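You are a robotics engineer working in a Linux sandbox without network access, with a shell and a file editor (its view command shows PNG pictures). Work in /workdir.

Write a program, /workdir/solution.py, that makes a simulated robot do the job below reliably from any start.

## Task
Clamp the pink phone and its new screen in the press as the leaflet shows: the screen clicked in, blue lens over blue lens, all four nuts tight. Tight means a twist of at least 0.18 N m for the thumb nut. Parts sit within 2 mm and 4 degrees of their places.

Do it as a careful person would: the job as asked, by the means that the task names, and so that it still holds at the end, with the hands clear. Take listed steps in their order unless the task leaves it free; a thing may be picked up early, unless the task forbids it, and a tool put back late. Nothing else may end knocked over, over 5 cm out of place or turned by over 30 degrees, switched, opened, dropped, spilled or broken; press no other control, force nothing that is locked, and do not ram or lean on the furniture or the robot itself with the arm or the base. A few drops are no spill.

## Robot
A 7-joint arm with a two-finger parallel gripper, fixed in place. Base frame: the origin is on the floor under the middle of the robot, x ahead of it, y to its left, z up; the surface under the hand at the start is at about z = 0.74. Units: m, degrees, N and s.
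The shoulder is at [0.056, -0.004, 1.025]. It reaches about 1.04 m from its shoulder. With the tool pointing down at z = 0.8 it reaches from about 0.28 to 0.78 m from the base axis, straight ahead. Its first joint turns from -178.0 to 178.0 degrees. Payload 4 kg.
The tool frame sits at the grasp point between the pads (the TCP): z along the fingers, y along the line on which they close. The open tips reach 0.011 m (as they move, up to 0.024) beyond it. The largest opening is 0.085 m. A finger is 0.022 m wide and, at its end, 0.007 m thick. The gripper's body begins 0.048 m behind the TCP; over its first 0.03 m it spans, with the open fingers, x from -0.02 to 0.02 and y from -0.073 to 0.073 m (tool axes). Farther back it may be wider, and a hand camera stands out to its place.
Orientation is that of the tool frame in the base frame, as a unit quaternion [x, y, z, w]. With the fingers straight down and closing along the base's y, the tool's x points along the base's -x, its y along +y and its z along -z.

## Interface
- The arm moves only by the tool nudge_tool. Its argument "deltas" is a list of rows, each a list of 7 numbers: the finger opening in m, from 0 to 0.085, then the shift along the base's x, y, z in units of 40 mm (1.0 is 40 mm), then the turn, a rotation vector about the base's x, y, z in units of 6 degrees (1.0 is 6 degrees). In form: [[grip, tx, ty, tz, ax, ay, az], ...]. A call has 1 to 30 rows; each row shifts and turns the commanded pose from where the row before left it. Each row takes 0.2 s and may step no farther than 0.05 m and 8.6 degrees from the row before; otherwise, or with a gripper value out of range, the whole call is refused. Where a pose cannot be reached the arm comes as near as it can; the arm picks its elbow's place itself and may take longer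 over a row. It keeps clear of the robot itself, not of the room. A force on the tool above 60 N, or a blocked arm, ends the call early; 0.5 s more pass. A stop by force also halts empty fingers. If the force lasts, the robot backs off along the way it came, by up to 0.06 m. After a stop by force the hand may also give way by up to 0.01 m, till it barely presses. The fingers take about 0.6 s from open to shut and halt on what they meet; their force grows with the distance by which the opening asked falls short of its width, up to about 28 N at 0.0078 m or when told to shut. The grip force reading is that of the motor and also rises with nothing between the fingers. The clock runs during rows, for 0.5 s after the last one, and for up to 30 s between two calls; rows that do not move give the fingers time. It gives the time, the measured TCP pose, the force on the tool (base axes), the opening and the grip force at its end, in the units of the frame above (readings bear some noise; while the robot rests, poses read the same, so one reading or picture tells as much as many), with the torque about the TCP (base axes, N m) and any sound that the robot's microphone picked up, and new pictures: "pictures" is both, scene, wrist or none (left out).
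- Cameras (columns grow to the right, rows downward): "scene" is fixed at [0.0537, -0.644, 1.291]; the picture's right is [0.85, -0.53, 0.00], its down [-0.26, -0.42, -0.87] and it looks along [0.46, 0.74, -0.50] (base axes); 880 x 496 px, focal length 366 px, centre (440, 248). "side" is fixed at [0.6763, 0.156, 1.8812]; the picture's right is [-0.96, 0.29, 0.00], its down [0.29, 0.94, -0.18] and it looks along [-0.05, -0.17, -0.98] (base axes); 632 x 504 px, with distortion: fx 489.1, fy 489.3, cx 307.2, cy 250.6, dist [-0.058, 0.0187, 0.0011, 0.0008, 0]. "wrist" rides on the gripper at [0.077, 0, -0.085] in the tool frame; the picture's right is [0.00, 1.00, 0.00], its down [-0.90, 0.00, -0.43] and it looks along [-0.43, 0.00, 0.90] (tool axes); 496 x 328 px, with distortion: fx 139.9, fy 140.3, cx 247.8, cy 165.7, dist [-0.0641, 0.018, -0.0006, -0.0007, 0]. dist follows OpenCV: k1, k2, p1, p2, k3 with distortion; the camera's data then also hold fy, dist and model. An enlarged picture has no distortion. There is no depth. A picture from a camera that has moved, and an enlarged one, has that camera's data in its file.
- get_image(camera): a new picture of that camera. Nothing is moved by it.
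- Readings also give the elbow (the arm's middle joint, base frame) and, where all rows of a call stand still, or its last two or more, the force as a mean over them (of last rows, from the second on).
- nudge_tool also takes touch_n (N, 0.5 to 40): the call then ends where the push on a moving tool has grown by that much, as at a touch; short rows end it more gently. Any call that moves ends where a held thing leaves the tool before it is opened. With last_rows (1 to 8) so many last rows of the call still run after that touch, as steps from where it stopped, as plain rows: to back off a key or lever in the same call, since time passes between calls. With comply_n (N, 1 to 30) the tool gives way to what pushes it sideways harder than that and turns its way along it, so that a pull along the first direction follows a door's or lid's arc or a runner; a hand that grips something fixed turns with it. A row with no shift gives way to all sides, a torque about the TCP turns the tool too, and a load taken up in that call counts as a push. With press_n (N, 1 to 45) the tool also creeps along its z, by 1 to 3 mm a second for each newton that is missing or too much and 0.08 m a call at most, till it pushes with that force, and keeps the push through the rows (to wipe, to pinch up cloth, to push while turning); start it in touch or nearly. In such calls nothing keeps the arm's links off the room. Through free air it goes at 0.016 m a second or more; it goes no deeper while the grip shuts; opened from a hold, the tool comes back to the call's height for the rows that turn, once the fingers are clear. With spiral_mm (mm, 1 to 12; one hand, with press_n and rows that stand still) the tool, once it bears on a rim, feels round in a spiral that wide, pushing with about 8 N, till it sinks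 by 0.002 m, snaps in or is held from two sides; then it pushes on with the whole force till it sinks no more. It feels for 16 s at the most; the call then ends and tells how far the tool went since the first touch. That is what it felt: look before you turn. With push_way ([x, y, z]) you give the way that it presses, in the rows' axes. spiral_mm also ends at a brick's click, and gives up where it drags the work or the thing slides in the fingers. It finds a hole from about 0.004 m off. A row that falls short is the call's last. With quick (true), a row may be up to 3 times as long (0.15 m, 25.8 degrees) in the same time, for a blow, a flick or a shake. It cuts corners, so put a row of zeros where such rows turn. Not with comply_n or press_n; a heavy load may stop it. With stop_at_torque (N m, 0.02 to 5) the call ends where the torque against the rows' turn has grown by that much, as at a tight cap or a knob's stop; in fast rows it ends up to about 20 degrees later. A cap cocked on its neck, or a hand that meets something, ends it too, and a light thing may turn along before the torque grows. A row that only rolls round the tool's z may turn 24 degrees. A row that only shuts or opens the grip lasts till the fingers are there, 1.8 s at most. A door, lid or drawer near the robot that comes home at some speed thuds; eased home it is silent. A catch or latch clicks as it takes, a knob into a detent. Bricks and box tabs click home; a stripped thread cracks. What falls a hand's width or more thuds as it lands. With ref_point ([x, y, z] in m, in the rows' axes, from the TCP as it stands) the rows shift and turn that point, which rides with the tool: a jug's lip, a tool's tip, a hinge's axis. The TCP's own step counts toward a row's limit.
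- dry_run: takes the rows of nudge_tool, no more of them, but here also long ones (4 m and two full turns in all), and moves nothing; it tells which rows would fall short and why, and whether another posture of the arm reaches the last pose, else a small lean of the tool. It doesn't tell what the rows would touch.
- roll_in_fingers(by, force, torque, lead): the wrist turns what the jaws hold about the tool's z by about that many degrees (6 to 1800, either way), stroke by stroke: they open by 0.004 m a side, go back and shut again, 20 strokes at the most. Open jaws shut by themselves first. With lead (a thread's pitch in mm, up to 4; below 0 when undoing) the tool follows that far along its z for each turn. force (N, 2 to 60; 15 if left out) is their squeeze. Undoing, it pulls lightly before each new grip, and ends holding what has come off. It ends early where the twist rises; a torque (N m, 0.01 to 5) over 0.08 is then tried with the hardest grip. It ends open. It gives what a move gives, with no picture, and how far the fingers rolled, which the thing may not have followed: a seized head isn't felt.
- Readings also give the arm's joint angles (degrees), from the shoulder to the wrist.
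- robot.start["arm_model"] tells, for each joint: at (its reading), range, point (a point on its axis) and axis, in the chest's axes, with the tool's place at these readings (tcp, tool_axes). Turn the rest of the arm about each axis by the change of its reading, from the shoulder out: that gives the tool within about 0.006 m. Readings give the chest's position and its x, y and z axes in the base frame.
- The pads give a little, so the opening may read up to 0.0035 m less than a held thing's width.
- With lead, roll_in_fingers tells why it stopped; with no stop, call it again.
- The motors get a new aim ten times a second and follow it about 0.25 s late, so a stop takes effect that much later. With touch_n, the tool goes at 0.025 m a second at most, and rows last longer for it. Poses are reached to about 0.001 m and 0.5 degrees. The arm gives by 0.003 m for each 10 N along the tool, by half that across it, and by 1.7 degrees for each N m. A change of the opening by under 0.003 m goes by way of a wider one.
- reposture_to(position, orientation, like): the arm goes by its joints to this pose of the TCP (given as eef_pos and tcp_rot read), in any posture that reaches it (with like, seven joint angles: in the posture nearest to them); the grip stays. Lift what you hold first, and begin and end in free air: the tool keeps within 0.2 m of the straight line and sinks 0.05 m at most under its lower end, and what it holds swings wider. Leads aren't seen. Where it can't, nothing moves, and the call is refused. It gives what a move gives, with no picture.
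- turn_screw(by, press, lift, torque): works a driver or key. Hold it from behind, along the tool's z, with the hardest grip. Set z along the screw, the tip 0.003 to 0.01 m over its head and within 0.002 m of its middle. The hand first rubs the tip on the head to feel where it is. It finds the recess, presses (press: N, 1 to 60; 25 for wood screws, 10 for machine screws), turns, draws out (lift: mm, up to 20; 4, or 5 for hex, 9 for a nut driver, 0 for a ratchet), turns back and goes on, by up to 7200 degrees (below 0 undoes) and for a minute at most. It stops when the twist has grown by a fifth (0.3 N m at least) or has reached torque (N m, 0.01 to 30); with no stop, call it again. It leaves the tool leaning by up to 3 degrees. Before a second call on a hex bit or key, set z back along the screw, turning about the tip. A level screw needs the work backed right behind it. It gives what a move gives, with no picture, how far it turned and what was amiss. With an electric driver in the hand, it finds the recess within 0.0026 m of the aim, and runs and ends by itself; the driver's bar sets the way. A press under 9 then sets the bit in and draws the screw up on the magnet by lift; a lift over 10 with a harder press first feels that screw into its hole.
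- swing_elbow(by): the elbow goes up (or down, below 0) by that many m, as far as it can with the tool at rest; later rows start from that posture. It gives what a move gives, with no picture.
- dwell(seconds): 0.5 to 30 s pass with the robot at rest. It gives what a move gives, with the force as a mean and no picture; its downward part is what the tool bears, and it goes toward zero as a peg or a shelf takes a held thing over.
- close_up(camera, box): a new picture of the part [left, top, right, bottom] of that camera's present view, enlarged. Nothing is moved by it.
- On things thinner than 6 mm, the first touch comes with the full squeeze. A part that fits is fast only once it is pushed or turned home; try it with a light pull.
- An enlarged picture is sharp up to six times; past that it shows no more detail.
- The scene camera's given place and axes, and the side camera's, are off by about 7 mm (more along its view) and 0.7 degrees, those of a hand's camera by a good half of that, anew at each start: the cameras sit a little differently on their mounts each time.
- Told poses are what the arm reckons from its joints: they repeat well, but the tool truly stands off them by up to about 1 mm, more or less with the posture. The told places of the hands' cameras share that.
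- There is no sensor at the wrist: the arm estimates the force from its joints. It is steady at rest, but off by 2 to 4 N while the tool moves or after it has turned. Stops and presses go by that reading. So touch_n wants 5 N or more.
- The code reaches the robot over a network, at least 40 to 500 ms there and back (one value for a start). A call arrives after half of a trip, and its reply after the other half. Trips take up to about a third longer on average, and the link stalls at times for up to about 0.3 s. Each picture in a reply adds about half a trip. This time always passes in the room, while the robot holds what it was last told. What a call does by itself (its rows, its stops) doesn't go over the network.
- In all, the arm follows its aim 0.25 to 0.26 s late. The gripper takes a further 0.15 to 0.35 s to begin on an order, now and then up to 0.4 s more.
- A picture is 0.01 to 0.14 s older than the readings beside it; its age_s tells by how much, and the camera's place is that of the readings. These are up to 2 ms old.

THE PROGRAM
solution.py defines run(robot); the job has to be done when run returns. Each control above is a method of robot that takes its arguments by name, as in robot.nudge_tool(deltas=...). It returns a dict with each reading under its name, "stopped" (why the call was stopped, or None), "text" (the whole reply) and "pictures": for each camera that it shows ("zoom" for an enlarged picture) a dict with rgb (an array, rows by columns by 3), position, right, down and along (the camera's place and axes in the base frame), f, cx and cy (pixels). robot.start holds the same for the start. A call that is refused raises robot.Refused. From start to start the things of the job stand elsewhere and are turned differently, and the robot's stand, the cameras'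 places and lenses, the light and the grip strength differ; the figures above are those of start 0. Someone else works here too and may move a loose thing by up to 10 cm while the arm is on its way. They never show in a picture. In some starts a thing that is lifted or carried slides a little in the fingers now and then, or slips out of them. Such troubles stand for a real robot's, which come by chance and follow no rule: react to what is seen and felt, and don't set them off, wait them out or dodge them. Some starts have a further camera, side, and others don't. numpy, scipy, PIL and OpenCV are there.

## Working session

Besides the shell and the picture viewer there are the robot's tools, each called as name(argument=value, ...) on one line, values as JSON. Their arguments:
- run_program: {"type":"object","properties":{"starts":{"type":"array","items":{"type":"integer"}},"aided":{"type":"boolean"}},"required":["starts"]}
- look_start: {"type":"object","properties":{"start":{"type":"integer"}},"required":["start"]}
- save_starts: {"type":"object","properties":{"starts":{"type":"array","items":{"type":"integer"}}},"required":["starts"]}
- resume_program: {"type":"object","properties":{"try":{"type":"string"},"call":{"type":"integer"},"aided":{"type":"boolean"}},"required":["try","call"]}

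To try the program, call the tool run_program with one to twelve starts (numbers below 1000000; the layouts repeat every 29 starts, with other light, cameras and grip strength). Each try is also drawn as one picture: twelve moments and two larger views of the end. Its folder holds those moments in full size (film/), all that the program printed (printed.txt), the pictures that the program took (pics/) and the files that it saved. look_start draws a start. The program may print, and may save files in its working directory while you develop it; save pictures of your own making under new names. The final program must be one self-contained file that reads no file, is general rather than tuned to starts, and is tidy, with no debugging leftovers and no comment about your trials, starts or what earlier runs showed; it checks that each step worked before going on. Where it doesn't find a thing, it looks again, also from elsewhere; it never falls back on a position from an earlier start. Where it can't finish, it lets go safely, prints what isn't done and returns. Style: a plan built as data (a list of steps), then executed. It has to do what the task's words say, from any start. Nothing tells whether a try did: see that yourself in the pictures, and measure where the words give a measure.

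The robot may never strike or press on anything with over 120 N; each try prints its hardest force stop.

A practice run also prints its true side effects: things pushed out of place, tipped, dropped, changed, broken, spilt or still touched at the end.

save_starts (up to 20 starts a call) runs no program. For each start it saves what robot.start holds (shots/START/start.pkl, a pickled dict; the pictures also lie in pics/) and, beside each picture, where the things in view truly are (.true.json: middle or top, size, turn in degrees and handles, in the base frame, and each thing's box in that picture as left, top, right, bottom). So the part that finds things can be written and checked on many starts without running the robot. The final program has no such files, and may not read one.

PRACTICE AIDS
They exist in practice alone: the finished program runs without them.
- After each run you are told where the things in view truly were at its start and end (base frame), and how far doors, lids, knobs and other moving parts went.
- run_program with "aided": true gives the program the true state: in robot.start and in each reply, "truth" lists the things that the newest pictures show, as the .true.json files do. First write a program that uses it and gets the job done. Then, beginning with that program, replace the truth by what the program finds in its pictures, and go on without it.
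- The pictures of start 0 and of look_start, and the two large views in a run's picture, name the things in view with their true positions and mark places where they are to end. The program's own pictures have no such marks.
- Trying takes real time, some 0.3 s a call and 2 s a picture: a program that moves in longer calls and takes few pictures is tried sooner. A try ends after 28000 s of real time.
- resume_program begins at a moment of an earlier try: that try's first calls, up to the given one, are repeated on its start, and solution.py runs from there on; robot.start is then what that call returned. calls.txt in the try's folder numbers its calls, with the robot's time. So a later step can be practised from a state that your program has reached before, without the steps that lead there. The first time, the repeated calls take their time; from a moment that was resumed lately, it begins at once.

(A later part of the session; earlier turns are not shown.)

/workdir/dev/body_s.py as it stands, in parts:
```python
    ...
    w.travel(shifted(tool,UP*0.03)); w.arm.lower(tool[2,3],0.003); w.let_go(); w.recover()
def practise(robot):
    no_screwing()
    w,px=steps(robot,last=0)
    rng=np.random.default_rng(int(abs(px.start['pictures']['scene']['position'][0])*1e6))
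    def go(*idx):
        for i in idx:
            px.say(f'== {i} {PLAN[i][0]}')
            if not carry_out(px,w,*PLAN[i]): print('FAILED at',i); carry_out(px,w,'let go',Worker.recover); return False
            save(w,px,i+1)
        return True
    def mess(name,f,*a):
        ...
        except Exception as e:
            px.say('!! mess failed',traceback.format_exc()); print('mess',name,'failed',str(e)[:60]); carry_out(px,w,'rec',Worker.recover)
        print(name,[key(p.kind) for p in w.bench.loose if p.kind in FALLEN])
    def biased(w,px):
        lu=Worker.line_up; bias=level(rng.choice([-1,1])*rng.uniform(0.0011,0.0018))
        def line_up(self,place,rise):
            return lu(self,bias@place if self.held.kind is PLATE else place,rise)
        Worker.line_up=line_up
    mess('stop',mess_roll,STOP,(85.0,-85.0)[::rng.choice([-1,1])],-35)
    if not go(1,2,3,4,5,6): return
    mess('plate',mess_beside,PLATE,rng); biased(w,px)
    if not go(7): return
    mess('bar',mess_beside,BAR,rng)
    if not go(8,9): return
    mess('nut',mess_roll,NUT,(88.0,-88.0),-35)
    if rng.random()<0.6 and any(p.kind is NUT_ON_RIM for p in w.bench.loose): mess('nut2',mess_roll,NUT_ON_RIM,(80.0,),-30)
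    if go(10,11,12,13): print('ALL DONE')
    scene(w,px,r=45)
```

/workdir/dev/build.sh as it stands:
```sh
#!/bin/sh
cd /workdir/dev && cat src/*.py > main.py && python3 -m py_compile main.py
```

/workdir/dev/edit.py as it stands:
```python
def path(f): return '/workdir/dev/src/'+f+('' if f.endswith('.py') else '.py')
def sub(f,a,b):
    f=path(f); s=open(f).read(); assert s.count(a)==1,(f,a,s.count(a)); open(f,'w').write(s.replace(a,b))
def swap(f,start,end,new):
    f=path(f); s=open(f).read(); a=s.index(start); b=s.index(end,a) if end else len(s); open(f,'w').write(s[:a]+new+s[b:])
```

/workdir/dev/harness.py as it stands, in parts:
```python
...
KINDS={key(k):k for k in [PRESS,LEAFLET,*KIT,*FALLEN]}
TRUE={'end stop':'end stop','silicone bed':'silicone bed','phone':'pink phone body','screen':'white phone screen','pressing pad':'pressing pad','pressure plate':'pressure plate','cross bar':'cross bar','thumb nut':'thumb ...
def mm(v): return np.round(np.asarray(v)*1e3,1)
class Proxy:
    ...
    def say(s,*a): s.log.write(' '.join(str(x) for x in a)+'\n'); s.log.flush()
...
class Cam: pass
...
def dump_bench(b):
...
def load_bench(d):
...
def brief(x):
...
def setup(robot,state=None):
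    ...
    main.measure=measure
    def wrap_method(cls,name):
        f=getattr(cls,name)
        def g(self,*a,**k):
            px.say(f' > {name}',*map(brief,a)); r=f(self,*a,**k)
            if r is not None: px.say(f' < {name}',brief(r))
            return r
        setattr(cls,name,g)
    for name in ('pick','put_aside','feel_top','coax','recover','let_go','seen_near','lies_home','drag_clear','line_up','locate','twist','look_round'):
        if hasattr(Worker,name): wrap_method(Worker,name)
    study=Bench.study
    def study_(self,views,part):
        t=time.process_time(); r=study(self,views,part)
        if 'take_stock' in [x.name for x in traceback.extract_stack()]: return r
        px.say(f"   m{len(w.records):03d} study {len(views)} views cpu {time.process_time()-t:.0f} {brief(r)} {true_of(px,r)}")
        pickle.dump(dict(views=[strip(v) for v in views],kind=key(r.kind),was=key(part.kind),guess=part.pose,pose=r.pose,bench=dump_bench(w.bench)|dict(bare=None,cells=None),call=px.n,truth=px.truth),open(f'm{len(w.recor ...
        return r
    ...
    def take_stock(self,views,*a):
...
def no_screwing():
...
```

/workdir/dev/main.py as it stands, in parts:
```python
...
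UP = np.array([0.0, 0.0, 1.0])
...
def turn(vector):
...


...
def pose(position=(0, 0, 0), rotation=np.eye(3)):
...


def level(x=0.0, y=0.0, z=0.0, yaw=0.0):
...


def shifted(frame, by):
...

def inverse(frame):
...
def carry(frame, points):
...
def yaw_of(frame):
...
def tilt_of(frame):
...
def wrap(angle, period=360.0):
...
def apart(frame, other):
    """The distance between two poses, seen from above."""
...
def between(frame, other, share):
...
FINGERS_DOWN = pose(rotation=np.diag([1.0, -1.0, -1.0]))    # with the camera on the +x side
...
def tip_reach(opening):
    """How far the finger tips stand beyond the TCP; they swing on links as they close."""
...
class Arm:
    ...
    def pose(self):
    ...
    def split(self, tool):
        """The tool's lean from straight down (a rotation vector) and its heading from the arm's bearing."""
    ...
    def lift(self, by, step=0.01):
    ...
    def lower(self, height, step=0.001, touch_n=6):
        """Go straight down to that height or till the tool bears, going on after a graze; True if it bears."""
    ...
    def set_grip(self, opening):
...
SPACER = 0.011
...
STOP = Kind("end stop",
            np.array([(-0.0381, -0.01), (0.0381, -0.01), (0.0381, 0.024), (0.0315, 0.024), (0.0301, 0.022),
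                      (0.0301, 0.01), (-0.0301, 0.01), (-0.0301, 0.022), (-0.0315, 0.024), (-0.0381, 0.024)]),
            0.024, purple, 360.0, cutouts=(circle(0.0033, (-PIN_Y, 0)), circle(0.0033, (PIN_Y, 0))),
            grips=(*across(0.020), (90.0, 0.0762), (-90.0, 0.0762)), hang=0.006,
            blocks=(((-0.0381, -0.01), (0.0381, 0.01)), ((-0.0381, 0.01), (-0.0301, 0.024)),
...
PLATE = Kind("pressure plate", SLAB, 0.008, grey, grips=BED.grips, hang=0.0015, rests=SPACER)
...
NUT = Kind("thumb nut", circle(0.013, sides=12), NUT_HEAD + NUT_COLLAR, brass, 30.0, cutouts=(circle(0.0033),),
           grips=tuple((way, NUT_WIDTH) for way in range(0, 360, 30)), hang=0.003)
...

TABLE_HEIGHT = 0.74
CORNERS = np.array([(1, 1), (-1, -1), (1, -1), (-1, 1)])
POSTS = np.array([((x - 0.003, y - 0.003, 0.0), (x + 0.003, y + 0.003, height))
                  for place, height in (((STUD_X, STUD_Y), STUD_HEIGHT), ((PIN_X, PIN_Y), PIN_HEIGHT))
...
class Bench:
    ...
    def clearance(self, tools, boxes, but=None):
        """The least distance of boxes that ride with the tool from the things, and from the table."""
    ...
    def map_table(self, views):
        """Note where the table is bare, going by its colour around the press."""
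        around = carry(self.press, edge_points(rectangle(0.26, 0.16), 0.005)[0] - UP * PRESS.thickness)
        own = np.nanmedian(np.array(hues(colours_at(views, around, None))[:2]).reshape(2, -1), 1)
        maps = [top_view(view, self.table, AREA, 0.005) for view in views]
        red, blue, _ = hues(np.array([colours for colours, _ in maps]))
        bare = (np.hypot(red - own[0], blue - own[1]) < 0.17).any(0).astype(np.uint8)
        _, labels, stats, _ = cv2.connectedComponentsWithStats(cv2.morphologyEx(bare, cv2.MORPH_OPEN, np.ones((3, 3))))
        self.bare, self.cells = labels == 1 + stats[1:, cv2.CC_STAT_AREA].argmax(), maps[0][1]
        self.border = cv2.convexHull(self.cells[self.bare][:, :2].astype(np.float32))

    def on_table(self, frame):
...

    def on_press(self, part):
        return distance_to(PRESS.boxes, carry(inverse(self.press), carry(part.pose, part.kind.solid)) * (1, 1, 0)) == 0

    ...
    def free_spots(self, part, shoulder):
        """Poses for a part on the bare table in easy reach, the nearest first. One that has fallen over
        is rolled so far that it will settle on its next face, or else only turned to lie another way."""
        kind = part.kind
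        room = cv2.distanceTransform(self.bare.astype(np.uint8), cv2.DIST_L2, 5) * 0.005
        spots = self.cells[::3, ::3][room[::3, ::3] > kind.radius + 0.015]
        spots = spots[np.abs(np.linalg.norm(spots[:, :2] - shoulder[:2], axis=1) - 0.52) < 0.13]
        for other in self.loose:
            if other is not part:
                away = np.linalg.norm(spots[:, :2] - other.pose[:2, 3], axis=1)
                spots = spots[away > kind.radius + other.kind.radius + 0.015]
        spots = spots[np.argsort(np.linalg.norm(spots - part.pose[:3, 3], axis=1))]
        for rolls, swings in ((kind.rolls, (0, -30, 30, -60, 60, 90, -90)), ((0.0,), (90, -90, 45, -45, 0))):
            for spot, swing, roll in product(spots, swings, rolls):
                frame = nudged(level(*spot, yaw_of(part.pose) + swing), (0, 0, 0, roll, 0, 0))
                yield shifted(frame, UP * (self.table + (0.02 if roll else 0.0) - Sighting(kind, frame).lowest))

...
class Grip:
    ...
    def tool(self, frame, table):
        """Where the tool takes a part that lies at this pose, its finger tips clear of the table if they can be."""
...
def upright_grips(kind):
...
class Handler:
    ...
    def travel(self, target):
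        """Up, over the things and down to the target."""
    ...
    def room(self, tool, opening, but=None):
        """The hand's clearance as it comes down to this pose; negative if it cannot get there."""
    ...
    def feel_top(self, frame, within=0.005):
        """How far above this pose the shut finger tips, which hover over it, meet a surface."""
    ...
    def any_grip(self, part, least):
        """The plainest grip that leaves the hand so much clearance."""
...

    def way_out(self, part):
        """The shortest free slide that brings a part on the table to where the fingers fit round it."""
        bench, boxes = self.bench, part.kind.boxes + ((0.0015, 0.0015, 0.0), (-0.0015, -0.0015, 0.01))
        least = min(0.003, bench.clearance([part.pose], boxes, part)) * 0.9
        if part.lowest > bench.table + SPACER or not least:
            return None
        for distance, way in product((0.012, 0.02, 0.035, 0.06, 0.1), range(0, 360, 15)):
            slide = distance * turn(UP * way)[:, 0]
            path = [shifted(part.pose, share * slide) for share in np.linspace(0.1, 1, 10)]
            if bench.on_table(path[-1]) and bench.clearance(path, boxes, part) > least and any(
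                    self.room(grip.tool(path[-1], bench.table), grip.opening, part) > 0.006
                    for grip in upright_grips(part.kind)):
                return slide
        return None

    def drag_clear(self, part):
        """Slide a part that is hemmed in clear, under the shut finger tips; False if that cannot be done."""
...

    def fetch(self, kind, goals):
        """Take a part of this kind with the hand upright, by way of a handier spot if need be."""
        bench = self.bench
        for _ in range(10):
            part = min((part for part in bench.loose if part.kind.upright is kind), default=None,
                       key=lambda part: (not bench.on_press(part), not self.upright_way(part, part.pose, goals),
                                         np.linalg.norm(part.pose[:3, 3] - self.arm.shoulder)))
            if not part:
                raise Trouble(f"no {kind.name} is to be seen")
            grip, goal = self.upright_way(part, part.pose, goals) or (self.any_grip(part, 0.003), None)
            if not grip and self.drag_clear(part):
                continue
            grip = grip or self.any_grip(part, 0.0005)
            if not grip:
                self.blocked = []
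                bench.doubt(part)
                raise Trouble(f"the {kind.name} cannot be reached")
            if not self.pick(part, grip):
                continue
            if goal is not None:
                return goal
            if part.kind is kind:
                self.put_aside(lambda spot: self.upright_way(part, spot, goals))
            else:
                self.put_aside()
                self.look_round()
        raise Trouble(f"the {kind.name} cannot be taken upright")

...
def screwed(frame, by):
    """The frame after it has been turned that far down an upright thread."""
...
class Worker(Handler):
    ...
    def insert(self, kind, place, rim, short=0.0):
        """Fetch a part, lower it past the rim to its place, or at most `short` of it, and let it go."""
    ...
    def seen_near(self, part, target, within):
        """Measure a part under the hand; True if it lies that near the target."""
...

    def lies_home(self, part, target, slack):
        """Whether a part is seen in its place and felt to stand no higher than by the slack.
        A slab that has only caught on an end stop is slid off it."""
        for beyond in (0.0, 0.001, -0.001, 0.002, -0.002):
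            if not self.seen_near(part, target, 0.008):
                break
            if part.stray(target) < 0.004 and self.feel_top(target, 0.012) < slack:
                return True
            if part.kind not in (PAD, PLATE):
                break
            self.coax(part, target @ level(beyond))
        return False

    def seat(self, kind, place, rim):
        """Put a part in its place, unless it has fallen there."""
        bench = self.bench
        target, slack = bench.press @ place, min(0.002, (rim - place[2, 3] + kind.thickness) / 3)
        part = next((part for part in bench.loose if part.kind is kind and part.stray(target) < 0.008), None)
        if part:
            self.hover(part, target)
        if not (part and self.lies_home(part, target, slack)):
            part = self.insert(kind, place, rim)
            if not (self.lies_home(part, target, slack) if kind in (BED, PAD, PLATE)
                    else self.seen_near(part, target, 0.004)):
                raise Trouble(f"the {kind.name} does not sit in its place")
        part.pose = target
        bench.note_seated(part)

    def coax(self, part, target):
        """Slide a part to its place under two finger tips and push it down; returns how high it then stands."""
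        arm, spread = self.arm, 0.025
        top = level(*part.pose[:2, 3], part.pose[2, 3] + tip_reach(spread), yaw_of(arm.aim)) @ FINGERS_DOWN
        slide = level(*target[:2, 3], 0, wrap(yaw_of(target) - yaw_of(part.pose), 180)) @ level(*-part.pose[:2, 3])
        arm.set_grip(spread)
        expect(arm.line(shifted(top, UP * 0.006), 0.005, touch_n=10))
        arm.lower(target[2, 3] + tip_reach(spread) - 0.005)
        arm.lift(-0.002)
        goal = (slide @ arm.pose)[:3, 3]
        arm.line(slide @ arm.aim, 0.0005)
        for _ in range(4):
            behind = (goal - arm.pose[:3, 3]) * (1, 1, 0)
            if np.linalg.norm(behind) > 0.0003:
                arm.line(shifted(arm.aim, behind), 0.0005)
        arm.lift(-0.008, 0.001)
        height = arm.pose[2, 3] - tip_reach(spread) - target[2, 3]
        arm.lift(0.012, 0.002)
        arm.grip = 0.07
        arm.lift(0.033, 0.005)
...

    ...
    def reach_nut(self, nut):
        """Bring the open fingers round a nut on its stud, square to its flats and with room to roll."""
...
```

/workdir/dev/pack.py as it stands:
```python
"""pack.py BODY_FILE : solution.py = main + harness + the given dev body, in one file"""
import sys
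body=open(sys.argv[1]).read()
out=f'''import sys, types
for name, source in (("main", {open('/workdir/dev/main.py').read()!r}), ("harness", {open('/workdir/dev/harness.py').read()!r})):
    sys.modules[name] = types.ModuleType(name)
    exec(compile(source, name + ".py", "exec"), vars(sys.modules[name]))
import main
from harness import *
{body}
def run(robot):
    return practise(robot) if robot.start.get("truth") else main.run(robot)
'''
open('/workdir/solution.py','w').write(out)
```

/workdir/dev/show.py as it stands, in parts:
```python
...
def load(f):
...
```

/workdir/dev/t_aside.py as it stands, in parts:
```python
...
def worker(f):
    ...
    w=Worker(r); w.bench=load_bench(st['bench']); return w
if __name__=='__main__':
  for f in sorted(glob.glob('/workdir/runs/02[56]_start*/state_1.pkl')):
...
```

```bash
cd /workdir/dev; export OMP_NUM_THREADS=1; cp -r src src_v5; python3 - <<'E'
from edit import *
swap('70_work','    def way_out(','    def fetch(','''    def push_line(self, part, frame, side, height, ahead):
        """The ends of a free line on which the shut finger tips, at that height, meet one end of a part
        at this pose and push it that far ahead; None if there is no such line."""
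        middle = level(*frame[:2, 3], height + tip_reach(0.0), yaw_of(frame))
        for aside, yaw in product((0.0, -0.004, 0.004), (0, 180, 90, -90)):
            touch = part.kind.outline[:, 0].max() + (0.007 if yaw % 180 else 0.011)
            line = [middle @ level(side * x, aside, 0, yaw) @ FINGERS_DOWN
                    for x in np.linspace(touch + 0.008, touch - ahead, 8)]
            if all(self.room(tool, 0.0, part) > 0.001 for tool in line):
                return line[0], line[-1]
        return None

    def shove(self, start, end):
        """Push with shut fingers from one pose towards another; returns how far they went."""
        arm = self.arm
        arm.set_grip(0.0)
        self.travel(shifted(start, UP * 0.025))
        arm.lower(start[2, 3], 0.002)
        if arm.pose[2, 3] - start[2, 3] < 0.002:
            arm.line(end, 0.002, touch_n=12)
        went = apart(arm.pose, start)
        arm.line(between(arm.pose, start, 0.004 / max(went, 0.004)))
        arm.lift(0.03)
        return went

    def push_clear(self, part):
        """Push a hemmed-in part along its length to where the fingers fit round it; False if that cannot be done."""
        bench, kind, ways = self.bench, part.kind, []
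        core = kind.boxes + ((0.004, 0.004, 0.003), (-0.004, -0.004, 0.01))
        for side, distance in product((1, -1), np.arange(0.03, 0.17, 0.02)):
            slide = -side * distance * turn(UP * yaw_of(part.pose))[:, 0]
            path = [shifted(part.pose, share * slide) for share in np.linspace(0, 1, 12)]
            if bench.on_table(path[-1]) and bench.clearance(path, core, part) > 0.0005 and any(
                    self.room(grip.tool(path[-1], bench.table), grip.opening, part) > 0.008
                    for grip in upright_grips(kind)):
                foot = carry(part.pose, (side * kind.outline[:, 0].max(), 0, -kind.thickness))[2]
                line = self.push_line(part, part.pose, side, foot + min(0.003, kind.thickness / 3), distance)
                if line:
                    ways.append((distance * (1.2 - bench.bare_share(kind, path[-1])), len(ways), slide, line))
        if not ways or part.lowest > bench.table + SPACER + 0.002:
            return False
        *_, slide, (start, end) = min(ways)
        went = self.shove(start, end)
        self.blocked.append(start)
        part.pose = shifted(part.pose, slide * max(0.0, went - 0.008) / np.linalg.norm(slide))
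        return True

''')
sub('70_work','self.drag_clear(part)','self.push_clear(part)')
sub('60_bench','''    def on_press(self''','''    def bare_share(self, kind, frame):
        """How much of the table is bare where a part at this pose would cover it."""
        cells = np.rint((carry(frame, kind.face)[:, :2] - self.cells[0, 0, :2]) / MAP_CELL).astype(int)
        return self.bare[tuple(np.clip(cells, 0, np.array(self.bare.shape) - 1).T)].mean()

    def on_press(self''')
sub('60_bench','AREA, 0.005)','AREA, MAP_CELL)')
sub('60_bench','cv2.DIST_L2, 5) * 0.005','cv2.DIST_L2, 5) * MAP_CELL')
sub('60_bench','TABLE_HEIGHT = 0.74\n','TABLE_HEIGHT = 0.74\nMAP_CELL = 0.005\n')
swap('75_build','    def lies_home(','    def seat(','''    def lies_home(self, part, target, slack):
        """Whether a part is seen in its place and felt to stand no higher than by the slack.
        The plate, which sinks between the end stops by very little, is pushed off one that it has caught on."""
        if not self.seen_near(part, target, 0.008):
            return False
        height = self.feel_top(target, 0.012)
        if height > slack and part.kind is PLATE:
            over_stops = self.bench.press[2, 3] + STOP.thickness + 0.002
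            for line in filter(None, [self.push_line(part, target, side, over_stops, 0.001) for side in (1, -1)]):
                self.shove(*line)
            height = self.feel_top(target, 0.012)
        return height <= slack

''')
sub('75_build','wrap(yaw_of(target) - yaw_of(part.pose), 180))','yaw_of(target) - yaw_of(part.pose))')
E
sed -i "s/'drag_clear'/'push_clear','shove'/" harness.py; sh build.sh
cat > t_way.py <<'E'
from show import *
from t_aside import worker
import time,glob
def after(run,n):
    w=worker(f'/workdir/runs/{run}/state_1.pkl' if run[:3]<'028' else f'/workdir/runs/{run}/state_2.pkl'); d=pickle.load(open(f'/workdir/runs/{run}/stock{n}.pkl','rb'))
    for v in d['views']: v.rgb=v.rgb.astype(np.float32)
    w.bench=b=load_bench(d['bench']); b.blanks=[]; b.take_stock(d['views']); return w,b
def one(job):
    run,n,K=job; K=KINDS[K]
    if n is None:
        t=open(f'/workdir/runs/{run}/trace.txt').read(); n=int(t[t.index('== mess plate'):].split('   stock')[1].split()[0])
    w,b=after(run,n); out=[]
    for p in b.loose:
        if p.kind.upright is K and not w.any_grip(p,0.003):
            t=time.process_time(); was=p.pose.copy(); got=[]
            w.shove=lambda s,e:(got.append((s,e)),apart(s,e))[1]
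            r=w.push_clear(p)
            out.append(f"{run} rel {brief(inverse(b.press)@was)} tilt {tilt_of(was):.0f} -> {r} {mm(p.pose[:3,3]-was[:3,3])} bare {b.bare_share(K,p.pose):.2f} {[brief(x) for g in got for x in g]} {time.process_time()-t:.0f}s")
    if K is PLATE:
        p=next(p for p in b.loose if p.kind is K); T=b.press@level(z=0.03)
        out.append(str([[brief(inverse(b.press)@x) for x in w.push_line(p,T,s,b.press[2,3]+0.026,0.001) or ()] for s in (1,-1)]))
    return '\n'.join(out)
if __name__=='__main__':
    from multiprocessing import Pool
    with Pool(2) as P:
        for r in P.imap(one,[('027_start67',3,'cross bar'),('027_start89',7,'pressure plate')]+[(f'028_start{s}',None,'pressure plate') for s in (93,94,95,96,98,99,100,101)]): print(r,flush=True)
E
time python3 t_way.py
```

```text
027_start67 rel [[130.   22.   -3.7] -97.3] tilt 0 -> True [-109.1   14.1    0. ] bare 0.99 ['[[737.1 -70.2 767.3] -7.3]', '[[620.  -55.1 767.3] -7.3]'] 1s
027_start89 rel [[142.6  26.3  -4.7] 90.3] tilt 0 -> True [-130.    -0.6    0. ] bare 1.00 ['[[749.2  28.  768.3] 90.3]', '[[611.2  27.3 768.3] 90.3]'] 0s
[['[[87.   0.  49.8] -0.0]', '[[78.   0.  49.8] -0.0]'], ['[[-87.   -0.   49.8] -0.0]', '[[-78.   -0.   49.8] -0.0]']]
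028_start93 rel [[-144.7   -2.7   -1.2] 89.9] tilt 12 -> False [0. 0. 0.] bare 0.03 [] 0s
[['[[87.   0.  49.8] -0.0]', '[[78.   0.  49.8] -0.0]'], ['[[-87.    0.   49.8] -0.0]', '[[-78.   -0.   49.8] -0.0]']]
028_start94 rel [[144.3 -10.8  -5.9] 91.3] tilt 0 -> False [0. 0. 0.] bare 0.00 [] 0s
[['[[87.   0.  49.8] 0.0]', '[[78.   0.  49.8] 0.0]'], ['[[-87.    0.   49.8] 0.0]', '[[-78.    0.   49.8] 0.0]']]
028_start95 rel [[-143.7    1.5   -1.4] 91.2] tilt 12 -> False [0. 0. 0.] bare 0.01 [] 0s
[['[[87.   0.  49.8] -0.0]', '[[78.   0.  49.8] -0.0]'], ['[[-87.    0.   49.8] -0.0]', '[[-78.    0.   49.8] -0.0]']]
028_start96 rel [[145.    2.9  -5.5] 90.7] tilt 0 -> True [-150.   -2.    0.] bare 1.00 ['[[729.5 -72.7 766.6] 0.8]', '[[571.5 -74.8 766.6] 0.8]'] 0s
[['[[87.  -0.  49.8] -0.0]', '[[78.   0.  49.8] -0.0]'], ['[[-87.    0.   49.8] -0.0]', '[[-78.   -0.   49.8] -0.0]']]
028_start98 rel [[-146.6  -10.2   -3.7] -91.0] tilt 0 -> True [-90.    1.7   0. ] bare 0.50 ['[[718.  265.1 769.4] -1.1]', '[[620.  267.  769.4] -1.1]'] 0s
[['[[87.   0.  49.8] 0.0]', '[[78.   0.  49.8] 0.0]'], ['[[-87.    0.   49.8] 0.0]', '[[-78.    0.   49.8] 0.0]']]
028_start99 rel [[142.3 -15.5   4.3] 87.3] tilt 23 -> True [-69.9   3.3   0. ] bare 0.06 ['[[711.4 -75.2 777.3] -2.7]', '[[633.5 -71.5 777.3] -2.7]'] 0s
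[['[[87.  -0.  49.8] 0.0]', '[[78.   0.  49.8] 0.0]'], ['[[-87.    0.   49.8] 0.0]', '[[-78.    0.   49.8] 0.0]']]
028_start100 rel [[-147.     1.7   -5.7] 90.8] tilt 0 -> True [90.   1.6  0. ] bare 0.62 ['[[554.2 215.9 767.1] 1.0]', '[[652.1 217.6 767.1] 1.0]'] 0s
[['[[87.   0.  49.8] 0.0]', '[[78.   0.  49.8] 0.0]'], ['[[-87.    0.   49.8] 0.0]', '[[-78.    0.   49.8] 0.0]']]
028_start101 rel [[-143.5   13.5    0.1] 90.8] tilt 10 -> False [0. 0. 0.] bare 0.01 [] 0s
[['[[87.  -0.  49.8] 0.0]', '[[78.   0.  49.8] 0.0]'], ['[[-87.    0.   49.8] 0.0]', '[[-78.   -0.   49.8] 0.0]']]
real	1m23.258s
user	2m30.611s
sys	0m2.271s
```

```bash
cd /workdir/dev; export OMP_NUM_THREADS=1; cat > t_way2.py <<'E'
from t_way import *
def one(run):
    t=open(f'/workdir/runs/{run}/trace.txt').read(); n=int(t[t.index('== mess plate'):].split('   stock')[1].split()[0])
    w,b=after(run,n); out=[run]; part=next(p for p in b.loose if p.kind is PLATE); kind=PLATE
    pickle.dump(dump_bench(b),open(f'/tmp/b{run}.pkl','wb'))
    core = kind.boxes + ((0.004, 0.004, 0.003), (-0.004, -0.004, 0.01))
    for side in (1,-1):
      row=[]
      for distance in np.arange(0.05,0.24,0.03):
        slide = -side * distance * turn(UP * yaw_of(part.pose))[:, 0]
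        path = [shifted(part.pose, share * slide) for share in np.linspace(0, 1, 12)]
        foot = carry(part.pose, (side * kind.outline[:, 0].max(), 0, -kind.thickness))[2]
        row.append(f"{slide[0]*1e3:.0f}: c{b.clearance(path, core, part)*1e3:.0f} g{max(w.room(g.tool(path[-1], b.table), g.opening, part) for g in upright_grips(kind))*1e3:.0f} a{int(w.push_line(part,part.pose,side,foot+0.0027,distance) is not None)}")
      out.append('  '+' | '.join(row))
    return '\n'.join(out)
from multiprocessing import Pool
with Pool(2) as P:
    for r in P.imap(one,[f'028_start{s}' for s in (93,94,95,101)]): print(r,flush=True)
E
python3 t_way2.py
```

```text
028_start93
  -50: c5 g0 a0 | -80: c5 g10 a0 | -110: c5 g26 a0 | -140: c5 g26 a0 | -170: c5 g26 a0 | -200: c5 g15 a0 | -230: c5 g12 a0
  50: c0 g0 a1 | 80: c0 g0 a1 | 110: c0 g0 a1 | 140: c0 g-1000 a1 | 170: c0 g-1000 a0 | 200: c0 g-1000 a0 | 230: c0 g-1000 a0
028_start94
  -50: c4 g0 a0 | -80: c4 g19 a0 | -110: c4 g38 a0 | -140: c4 g38 a0 | -170: c4 g38 a0 | -200: c4 g16 a0 | -230: c4 g7 a0
  50: c0 g0 a1 | 80: c0 g0 a1 | 110: c0 g0 a1 | 140: c0 g0 a1 | 170: c0 g-1000 a0 | 200: c0 g-1000 a0 | 230: c0 g-1000 a0
028_start95
  -50: c3 g0 a0 | -80: c3 g5 a0 | -110: c3 g26 a0 | -140: c3 g26 a0 | -170: c3 g26 a0 | -200: c3 g8 a0 | -230: c3 g5 a0
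  50: c3 g0 a1 | 80: c3 g9 a1 | 110: c0 g-1000 a1 | 140: c0 g-1000 a1 | 170: c0 g-1000 a0 | 200: c0 g-1000 a0 | 230: c0 g-1000 a0
028_start101
  -50: c4 g0 a0 | -80: c4 g0 a0 | -110: c4 g23 a0 | -140: c3 g29 a0 | -170: c3 g29 a0 | -200: c3 g29 a0 | -230: c3 g29 a0
  50: c4 g0 a1 | 80: c0 g-1000 a1 | 110: c0 g-1000 a1 | 140: c0 g-1000 a0 | 170: c0 g-1000 a0 | 200: c0 g-1000 a0 | 230: c0 g-1000 a0
```

```bash
cd /workdir/runs; ls 028_start93/film | head -20; python3 - <<'E'
from PIL import Image
import glob
ims=[]
for s in (93,94,95,101):
    f=sorted(glob.glob(f'/workdir/runs/028_start{s}/pics/*zoom*.png')); 
    import re
    t=open(f'/workdir/runs/028_start{s}/trace.txt').read(); t=t[t.index('== mess plate'):]; t=t[t.index('> look_round'):]
    n=int(re.findall(r'\n(\d+) close_up',t)[1]); 
    print(s,n,len(f),f[:2])
E
```

```text
00_0s.png
01_36s.png
02_107s.png
03_150s.png
04_286s.png
05_397s.png
06_547s.png
07_783s.png
08_1082s.png
09_1264s.png
10_1500s.png
11_1694s.png
93 414 212 ['/workdir/runs/028_start93/pics/005_zoom.png', '/workdir/runs/028_start93/pics/008_zoom.png']
94 378 234 ['/workdir/runs/028_start94/pics/005_zoom.png', '/workdir/runs/028_start94/pics/009_zoom.png']
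95 460 316 ['/workdir/runs/028_start95/pics/005_zoom.png', '/workdir/runs/028_start95/pics/009_zoom.png']
101 419 287 ['/workdir/runs/028_start101/pics/005_zoom.png', '/workdir/runs/028_start101/pics/009_zoom.png']
```

```bash
cd /workdir/dev; export OMP_NUM_THREADS=1; python3 - <<'E'
from edit import *
swap('70_work','        middle = level(*frame[:2, 3], height + tip_reach(0.0)','    def shove(','''        middle, end = level(*frame[:2, 3], height, yaw_of(frame) + 90 - 90 * side), part.kind.outline[:, 0].max()
        for lean, aside, yaw in product((0, 15, 30, 45), (0.0, -0.004, 0.004), (0, 180, 90, -90)):
            hand = level(0.007 if yaw % 180 else 0.011, 0, tip_reach(0.0), yaw) @ FINGERS_DOWN
            line = [middle @ pose((x, aside, 0), turn((0, -lean, 0))) @ hand
                    for x in np.linspace(end + 0.008 + lean / 5000, end - ahead, 8)]
            if all(self.room(tool, 0.0, part) > 0.001 for tool in line):
                return line[0], line[-1]
        return None

''')
E
sh build.sh; sed -i 's/{\[brief(x) for g in got for x in g\]}/{[(brief(x),round(tilt_of(x))) for g in got for x in g]}/; s/    if K is PLATE:/    if K is PLATE and run[-2:]=="89":/' t_way.py; time python3 t_way.py
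```

```text
027_start67 rel [[130.   22.   -3.7] -97.3] tilt 0 -> True [-109.1   14.1    0. ] bare 0.99 [('[[737.1 -70.2 767.3] -7.3]', 0), ('[[620.  -55.1 767.3] -7.3]', 0)] 1s
027_start89 rel [[142.6  26.3  -4.7] 90.3] tilt 0 -> True [-130.    -0.6    0. ] bare 1.00 [('[[749.2  28.  768.3] 90.3]', 0), ('[[611.2  27.3 768.3] 90.3]', 0)] 0s
[['[[87.  -0.  49.8] -0.0]', '[[78.  -0.  49.8] -0.0]'], ['[[-87.    0.   49.8] -180.0]', '[[-78.   -0.   49.8] -180.0]']]
028_start93 rel [[-144.7   -2.7   -1.2] 89.9] tilt 12 -> True [-153.     0.1    0. ] bare 0.99 [('[[720.4 214.7 773.4] -0.1]', 15), ('[[559.4 214.9 773.4] -0.1]', 15)] 1s
028_start94 rel [[144.3 -10.8  -5.9] 91.3] tilt 0 -> False [0. 0. 0.] bare 0.00 [] 1s
028_start95 rel [[-143.7    1.5   -1.4] 91.2] tilt 12 -> True [-173.   -4.    0.] bare 0.82 [('[[725.2 316.1 773.7] 1.3]', 15), ('[[544.2 312.  773.7] 1.3]', 15)] 0s
028_start96 rel [[145.    2.9  -5.5] 90.7] tilt 0 -> True [-150.   -2.    0.] bare 1.00 [('[[729.5 -72.7 766.6] 0.8]', 0), ('[[571.5 -74.8 766.6] 0.8]', 0)] 0s
028_start98 rel [[-146.6  -10.2   -3.7] -91.0] tilt 0 -> True [-90.    1.7   0. ] bare 0.50 [('[[718.  265.1 769.4] -1.1]', 0), ('[[620.  267.  769.4] -1.1]', 0)] 0s
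028_start99 rel [[142.3 -15.5   4.3] 87.3] tilt 23 -> True [-69.9   3.3   0. ] bare 0.06 [('[[711.4 -75.2 777.3] -2.7]', 0), ('[[633.5 -71.5 777.3] -2.7]', 0)] 0s
028_start100 rel [[-147.     1.7   -5.7] 90.8] tilt 0 -> True [90.   1.6  0. ] bare 0.62 [('[[554.2 215.9 767.1] 1.0]', 0), ('[[652.1 217.6 767.1] 1.0]', 0)] 0s
028_start101 rel [[-143.5   13.5    0.1] 90.8] tilt 10 -> True [-113.    -1.8    0. ] bare 0.21 [('[[737.  314.2 774. ] 0.9]', 15), ('[[616.1 312.3 774. ] 0.9]', 15)] 0s
real	1m21.069s
user	2m25.425s
sys	0m2.321s
```

```bash
cd /workdir/dev; python3 - <<'E'
s=open('body_s.py').read()
s=s.replace("    no_screwing()\n","")
s=s.replace("    mess('stop',mess_roll,STOP,(85.0,-85.0)[::rng.choice([-1,1])],-35)\n","")
s=s.replace("    if rng.random()<0.6 and any(","    if any(")
s=s.replace("    if go(10,11,12,13): print('ALL DONE')\n","""    if go(10,11,12,13,14,15):
        out=[]
        for nut in [p for p in w.bench.seated if p.kind is NUT]:
            w.reach_nut(nut); o=w.arm.grip; w.arm.set_grip(0.0); t0=w.arm.reading['torque'][2]; row=[]
            for _ in range(8):
                w.arm.line(screwed(w.arm.aim,3)); row.append((round(w.arm.reading['torque'][2]-t0,2),round(w.arm.opening*1e3,1)))
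            w.arm.set_grip(o); px.say('CHECK',row); out.append(max(abs(t) for t,_ in row))
        print('ALL DONE',out); go(16)
""")
s=s.replace("def practise(robot):\n","def practise(robot):\n    main.ATTEMPTS=4\n")
open('body_t.py','w').write(s)
E
tail -32 body_t.py; python3 pack.py body_t.py; python3 -c "
import sys; sys.path.insert(0,'/workdir'); import solution; print('ok')"
```

```text
        for i in idx:
            px.say(f'== {i} {PLAN[i][0]}')
            if not carry_out(px,w,*PLAN[i]): print('FAILED at',i); carry_out(px,w,'let go',Worker.recover); return False
            save(w,px,i+1)
        return True
    def mess(name,f,*a):
        px.say('== mess',name)
        try: f(w,px,*a)
        except Exception as e:
            px.say('!! mess failed',traceback.format_exc()); print('mess',name,'failed',str(e)[:60]); carry_out(px,w,'rec',Worker.recover)
        print(name,[key(p.kind) for p in w.bench.loose if p.kind in FALLEN])
    def biased(w,px):
        lu=Worker.line_up; bias=level(rng.choice([-1,1])*rng.uniform(0.0011,0.0018))
        def line_up(self,place,rise):
            return lu(self,bias@place if self.held.kind is PLATE else place,rise)
        Worker.line_up=line_up
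    if not go(1,2,3,4,5,6): return
    mess('plate',mess_beside,PLATE,rng); biased(w,px)
    if not go(7): return
    mess('bar',mess_beside,BAR,rng)
    if not go(8,9): return
    mess('nut',mess_roll,NUT,(88.0,-88.0),-35)
    if any(p.kind is NUT_ON_RIM for p in w.bench.loose): mess('nut2',mess_roll,NUT_ON_RIM,(80.0,),-30)
    if go(10,11,12,13,14,15):
        out=[]
        for nut in [p for p in w.bench.seated if p.kind is NUT]:
            w.reach_nut(nut); o=w.arm.grip; w.arm.set_grip(0.0); t0=w.arm.reading['torque'][2]; row=[]
            for _ in range(8):
                w.arm.line(screwed(w.arm.aim,3)); row.append((round(w.arm.reading['torque'][2]-t0,2),round(w.arm.opening*1e3,1)))
            w.arm.set_grip(o); px.say('CHECK',row); out.append(max(abs(t) for t,_ in row))
        print('ALL DONE',out); go(16)
    scene(w,px,r=45)
ok
```

run_program(starts=[117,118,122,124,127,130], aided=true)

```text
start 117: the program ran to its end; ended at 3518 s after 2024 calls; force stops 0; side effects: none; picture: runs/029_start117/film.png
truly, at the start (base frame, m): end stop middle [0.815, -0.103, 0.752], turned 171.0 degrees; end stop middle [0.634, 0.558, 0.752], turned -48.0 degrees; silicone bed middle [0.551, 0.394, 0.754], turned -90.0 degrees; pink phone body middle [0.639, 0.393, 0.755], turned -90.0 degrees; pressing pad middle [0.542, -0.065, 0.754], turned -90.0 degrees; pressure plate middle [0.63, -0.065, 0.755], turned -90.0 degrees; cross bar middle [0.696, -0.065, 0.756], turned -90.0 degrees; cross bar middle [0.744, -0.065, 0.756], turned -90.0 degrees; white phone screen middle [0.727, 0.393, 0.752], turned -90.0 degrees; thumb nut middle [0.549, 0.16, 0.747], turned 134.0 degrees; thumb nut middle [0.351, 0.104, 0.747], turned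 108.0 degrees; thumb nut middle [0.523, 0.078, 0.747], turned 38.0 degrees; thumb nut middle [0.513, 0.25, 0.747], turned 32.0 degrees; phone parts board middle [0.639, 0.393, 0.745], turned -90.0 degrees
truly, at the end (base frame, m): end stop middle [0.64, 0.099, 0.766], turned -90.0 degrees; end stop middle [0.64, 0.242, 0.766], turned 90.0 degrees; silicone bed middle [0.641, 0.17, 0.756], turned -90.0 degrees; pink phone body middle [0.64, 0.171, 0.763], turned -90.0 degrees; pressing pad middle [0.64, 0.171, 0.771], turned 90.0 degrees; pressure plate middle [0.641, 0.17, 0.779], turned 90.0 degrees; cross bar middle [0.64, 0.206, 0.788], turned 0.0 degrees; cross bar middle [0.64, 0.134, 0.788], turned 0.0 degrees; white phone screen middle [0.64, 0.171, 0.767], turned -90.0 degrees; thumb nut middle [0.593, 0.206, 0.8], turned 19.0 degrees; thumb nut middle [0.687, 0.206, 0.8], turned -62.0 degrees; thumb nut middle [0.687, 0.134, 0.8], turned -121.0 degrees; thumb nut middle [0.593, 0.134, 0.8], turned 167.0 degrees; press parts board middle [0.63, -0.065, 0.745], turned -90.0 degrees
DONE
real 147s cpu 41s
@62 set the first end stop: the spot for the end stop is not as it was seen
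@229 lay in the bed: the silicone bed is not in the fingers
plate []
bar []
@652 set the first bar: the cross bar does not lie in the fingers as expected
nut ['thumb nut#4']
nut2 ['thumb nut#4']
@1004 screw on nut 2: the thumb nut is not in the fingers
ALL DONE [0.35, 0.38, 0.65, 0.59]

start 118: the program ran to its end; ended at 3297 s after 1817 calls; force stops 0; side effects: none; picture: runs/029_start118/film.png
truly, at the start (base frame, m): end stop middle [0.386, -0.019, 0.752], turned 19.0 degrees; end stop middle [0.767, 0.48, 0.752], turned 119.0 degrees; silicone bed middle [0.475, 0.424, 0.754], turned -90.0 degrees; pink phone body middle [0.563, 0.423, 0.755], turned -90.0 degrees; pressing pad middle [0.548, -0.087, 0.754], turned -95.0 degrees; pressure plate middle [0.636, -0.095, 0.755], turned -95.0 degrees; cross bar middle [0.701, -0.101, 0.756], turned -95.0 degrees; cross bar middle [0.749, -0.105, 0.756], turned -95.0 degrees; white phone screen middle [0.651, 0.423, 0.752], turned -90.0 degrees; thumb nut middle [0.555, 0.206, 0.747], turned 125.0 degrees; thumb nut middle [0.405, 0.129, 0.747], turned 162.0 degrees; thumb nut middle [0.753, 0.141, 0.747], turned -50.0 degrees; thumb nut middle [0.461, 0.211, 0.747], turned 96.0 degrees; press parts board middle [0.636, -0.095, 0.745], turned -95.0 degrees
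truly, at the end (base frame, m): end stop middle [0.64, 0.098, 0.766], turned -90.0 degrees; end stop middle [0.64, 0.242, 0.766], turned 90.0 degrees; silicone bed middle [0.64, 0.17, 0.756], turned -90.0 degrees; pink phone body middle [0.64, 0.171, 0.763], turned -90.0 degrees; pressing pad middle [0.64, 0.171, 0.771], turned 90.0 degrees; pressure plate middle [0.641, 0.17, 0.779], turned 90.0 degrees; cross bar middle [0.64, 0.206, 0.788], turned 0.0 degrees; cross bar middle [0.64, 0.134, 0.788], turned 0.0 degrees; white phone screen middle [0.64, 0.171, 0.767], turned -90.0 degrees; thumb nut middle [0.593, 0.206, 0.8], turned 69.0 degrees; thumb nut middle [0.687, 0.206, 0.8], turned 16.0 degrees; thumb nut middle [0.593, 0.134, 0.8], turned -30.0 degrees; thumb nut middle [0.687, 0.134, 0.8], turned -75.0 degrees; press parts board middle [0.636, -0.095, 0.745], turned -95.0 degrees
DONE
real 150s cpu 41s
plate []
bar []
nut ['thumb nut#4']
nut2 ['thumb nut#4']
ALL DONE [0.28, 0.43, 0.37, 0.56]

start 122: the program ran to its end; ended at 3266 s after 1894 calls; force stops 0; side effects: none; picture: runs/029_start122/film.png
truly, at the start (base frame, m): end stop middle [0.328, -0.077, 0.752], turned 8.0 degrees; end stop middle [0.723, 0.557, 0.752], turned -43.0 degrees; silicone bed middle [0.46, 0.34, 0.754], turned -104.0 degrees; pink phone body middle [0.545, 0.319, 0.755], turned -104.0 degrees; pressing pad middle [0.541, -0.186, 0.754], turned -96.0 degrees; pressure plate middle [0.629, -0.194, 0.755], turned -96.0 degrees; cross bar middle [0.695, -0.201, 0.756], turned -96.0 degrees; cross bar middle [0.742, -0.205, 0.756], turned -96.0 degrees; white phone screen middle [0.631, 0.298, 0.752], turned -104.0 degrees; thumb nut middle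 [0.532, 0.009, 0.747], turned -13.0 degrees; thumb nut middle [0.535, 0.063, 0.747], turned 139.0 degrees; thumb nut middle [0.413, 0.138, 0.747], turned -103.0 degrees; thumb nut middle [0.429, -0.132, 0.747], turned -156.0 degrees; press parts board middle [0.629, -0.194, 0.745], turned -96.0 degrees
truly, at the end (base frame, m): end stop middle [0.64, -0.002, 0.766], turned -90.0 degrees; end stop middle [0.64, 0.142, 0.766], turned 90.0 degrees; silicone bed middle [0.64, 0.071, 0.756], turned -90.0 degrees; pink phone body middle [0.64, 0.07, 0.763], turned -90.0 degrees; pressing pad middle [0.64, 0.07, 0.771], turned 90.0 degrees; pressure plate middle [0.64, 0.07, 0.779], turned 91.0 degrees; cross bar middle [0.64, 0.106, 0.788], turned 0.0 degrees; cross bar middle [0.64, 0.035, 0.788], turned 0.0 degrees; white phone screen middle [0.64, 0.07, 0.767], turned -89.0 degrees; thumb nut middle [0.593, 0.106, 0.8], turned -167.0 degrees; thumb nut middle [0.593, 0.034, 0.8], turned -74.0 degrees; thumb nut middle [0.687, 0.106, 0.8], turned 144.0 degrees; thumb nut middle [0.687, 0.034, 0.8], turned 88.0 degrees; press parts board middle [0.629, -0.194, 0.745], turned -96.0 degrees; screen press leaflet middle [0.835, 0.163, 0.873], turned -87.0 degrees; phone parts board middle [0.544, 0.319, 0.745], turned -104.0 degrees
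truly, parts that move: door lever turns from 0 (shut) to 40 (open) degrees: -0 at the start, -0 to -0 on the way, -0 at the end
DONE
real 157s cpu 41s
plate []
@331 lay on the plate: the pressure plate cannot be reached
@388 lay on the plate: the pressure plate cannot be reached
@480 lay on the plate: the pressure plate is not where it was seen
bar []
nut ['thumb nut#4']
nut2 ['thumb nut#4']
ALL DONE [0.31, 0.42, 0.35, 0.36]

start 124: the program ran to its end; ended at 3279 s after 1800 calls; force stops 0; side effects: none; picture: runs/029_start124/film.png
truly, at the start (base frame, m): end stop middle [0.703, -0.26, 0.752], turned -44.0 degrees; end stop middle [0.655, 0.543, 0.752], turned -58.0 degrees; silicone bed middle [0.541, 0.382, 0.754], turned -83.0 degrees; pink phone body middle [0.628, 0.392, 0.755], turned -83.0 degrees; pressing pad middle [0.544, -0.063, 0.754], turned -97.0 degrees; pressure plate middle [0.631, -0.074, 0.755], turned -97.0 degrees; cross bar middle [0.697, -0.082, 0.756], turned -97.0 degrees; cross bar middle [0.744, -0.088, 0.756], turned -97.0 degrees; white phone screen middle [0.716, 0.403, 0.752], turned -83.0 degrees; thumb nut middle [0.451, 0.493, 0.747], turned 30.0 degrees; thumb nut middle [0.485, 0.164, 0.747], turned -34.0 degrees; thumb nut middle [0.417, 0.368, 0.747], turned 167.0 degrees; thumb nut middle [0.456, 0.047, 0.747], turned 106.0 degrees; press parts board middle [0.631, -0.074, 0.745], turned -97.0 degrees
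truly, at the end (base frame, m): end stop middle [0.64, 0.099, 0.766], turned -91.0 degrees; end stop middle [0.64, 0.242, 0.766], turned 91.0 degrees; silicone bed middle [0.641, 0.17, 0.756], turned -90.0 degrees; pink phone body middle [0.64, 0.171, 0.763], turned -90.0 degrees; pressing pad middle [0.64, 0.17, 0.771], turned 90.0 degrees; pressure plate middle [0.641, 0.171, 0.779], turned 90.0 degrees; cross bar middle [0.64, 0.206, 0.788], turned 0.0 degrees; cross bar middle [0.64, 0.134, 0.788], turned 180.0 degrees; white phone screen middle [0.64, 0.171, 0.767], turned -90.0 degrees; thumb nut middle [0.593, 0.134, 0.8], turned 32.0 degrees; thumb nut middle [0.687, 0.134, 0.8], turned 179.0 degrees; thumb nut middle [0.593, 0.206, 0.8], turned 109.0 degrees; thumb nut middle [0.687, 0.206, 0.8], turned -47.0 degrees; press parts board middle [0.631, -0.074, 0.745], turned -97.0 degrees
DONE
real 159s cpu 36s
plate []
@370 lay on the plate: the pressure plate is not where it was seen
bar []
nut ['thumb nut#4']
nut2 ['thumb nut#4']
ALL DONE [0.3, 0.62, 0.5, 0.63]

start 127: the program ran to its end; ended at 3427 s after 1769 calls; force stops 0; side effects: none; picture: runs/029_start127/film.png
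truly, at the start (base frame, m): end stop middle [0.575, -0.316, 0.752], turned -150.0 degrees; end stop middle [0.708, 0.539, 0.752], turned -88.0 degrees; silicone bed middle [0.542, 0.355, 0.754], turned -90.0 degrees; pink phone body middle [0.63, 0.355, 0.755], turned -90.0 degrees; pressing pad middle [0.537, -0.111, 0.754], turned -94.0 degrees; pressure plate middle [0.625, -0.117, 0.755], turned -94.0 degrees; cross bar middle [0.691, -0.121, 0.756], turned -94.0 degrees; cross bar middle [0.739, -0.124, 0.756], turned -94.0 degrees; white phone screen middle [0.718, 0.355, 0.752], turned -90.0 degrees; thumb nut middle [0.463, 0.125, 0.747], turned -145.0 degrees; thumb nut middle [0.518, 0.063, 0.747], turned 49.0 degrees; thumb nut middle [0.387, 0.396, 0.747], turned -160.0 degrees; thumb nut middle [0.459, 0.306, 0.747], turned 84.0 degrees; press parts board middle [0.625, -0.117, 0.745], turned -94.0 degrees
truly, at the end (base frame, m): end stop middle [0.64, 0.048, 0.766], turned -90.0 degrees; end stop middle [0.64, 0.192, 0.766], turned 90.0 degrees; silicone bed middle [0.64, 0.121, 0.756], turned -90.0 degrees; pink phone body middle [0.64, 0.121, 0.763], turned -90.0 degrees; pressing pad middle [0.64, 0.12, 0.771], turned 90.0 degrees; pressure plate middle [0.641, 0.119, 0.779], turned 90.0 degrees; cross bar middle [0.64, 0.156, 0.788], turned 0.0 degrees; cross bar middle [0.64, 0.084, 0.788], turned 0.0 degrees; white phone screen middle [0.64, 0.121, 0.767], turned -90.0 degrees; thumb nut middle [0.687, 0.156, 0.8], turned 86.0 degrees; thumb nut middle [0.687, 0.084, 0.8], turned -111.0 degrees; thumb nut middle [0.593, 0.084, 0.8], turned -2.0 degrees; thumb nut middle [0.593, 0.156, 0.8], turned -64.0 degrees; press parts board middle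 [0.625, -0.117, 0.745], turned -94.0 degrees; screen press leaflet middle [0.885, 0.13, 0.873], turned -90.0 degrees
DONE
real 144s cpu 36s
plate []
bar []
nut ['thumb nut#4']
nut2 []
@664 screw on nut 1: the thumb nut is not where it was seen
ALL DONE [0.56, 0.55, 0.57, 0.41]

start 130: the program ran to its end; ended at 1077 s after 677 calls; force stops 0; side effects: none; picture: runs/029_start130/film.png
truly, at the start (base frame, m): end stop middle [0.617, -0.203, 0.752], turned -2.0 degrees; end stop middle [0.711, 0.571, 0.752], turned -67.0 degrees; silicone bed middle [0.475, 0.372, 0.754], turned -84.0 degrees; pink phone body middle [0.563, 0.381, 0.755], turned -84.0 degrees; pressing pad middle [0.456, -0.029, 0.754], turned -96.0 degrees; pressure plate middle [0.544, -0.039, 0.755], turned -96.0 degrees; cross bar middle [0.609, -0.047, 0.756], turned -96.0 degrees; cross bar middle [0.657, -0.052, 0.756], turned -96.0 degrees; white phone screen middle [0.65, 0.391, 0.752], turned -84.0 degrees; thumb nut middle [0.537, 0.54, 0.747], turned 156.0 degrees; thumb nut middle [0.415, 0.16, 0.747], turned 134.0 degrees; thumb nut middle [0.735, 0.189, 0.747], turned 11.0 degrees; thumb nut middle [0.728, 0.108, 0.747], turned 108.0 degrees; press parts board middle [0.544, -0.039, 0.745], turned -96.0 degrees; phone parts board middle [0.563, 0.381, 0.745], turned -84.0 degrees; screen press leaflet middle [0.878, 0.149, 0.873], turned -87.0 degrees
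truly, at the end (base frame, m): end stop middle [0.64, 0.099, 0.766], turned -91.0 degrees; end stop middle [0.64, 0.242, 0.766], turned 90.0 degrees; silicone bed middle [0.64, 0.171, 0.757], turned -90.0 degrees; pink phone body middle [0.641, 0.171, 0.764], turned -90.0 degrees; pressing pad middle [0.641, 0.171, 0.773], turned -90.0 degrees; pressure plate middle [0.653, 0.027, 0.756], turned 178.0 degrees; cross bar middle [0.605, -0.047, 0.756], turned -97.0 degrees; cross bar middle [0.653, -0.052, 0.756], turned -97.0 degrees; white phone screen middle [0.641, 0.171, 0.768], turned -90.0 degrees; thumb nut middle [0.537, 0.54, 0.747], turned 156.0 degrees; thumb nut middle [0.415, 0.16, 0.747], turned 134.0 degrees; thumb nut middle [0.735, 0.189, 0.747], turned 11.0 degrees; thumb nut middle [0.728, 0.108, 0.747], turned 108.0 degrees; phone parts board middle [0.563, 0.381, 0.745], turned -84.0 degrees
DONE
real 157s cpu 41s
@241 lay on the pad: the pressing pad is not in the fingers
plate []
@348 lay on the plate: the pressure plate cannot be reached
@388 lay on the plate: the pressure plate cannot be reached
@528 lay on the plate: the pressure plate is not in the fingers
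@637 lay on the plate: the pressure plate is not in the fingers
FAILED at 7
```

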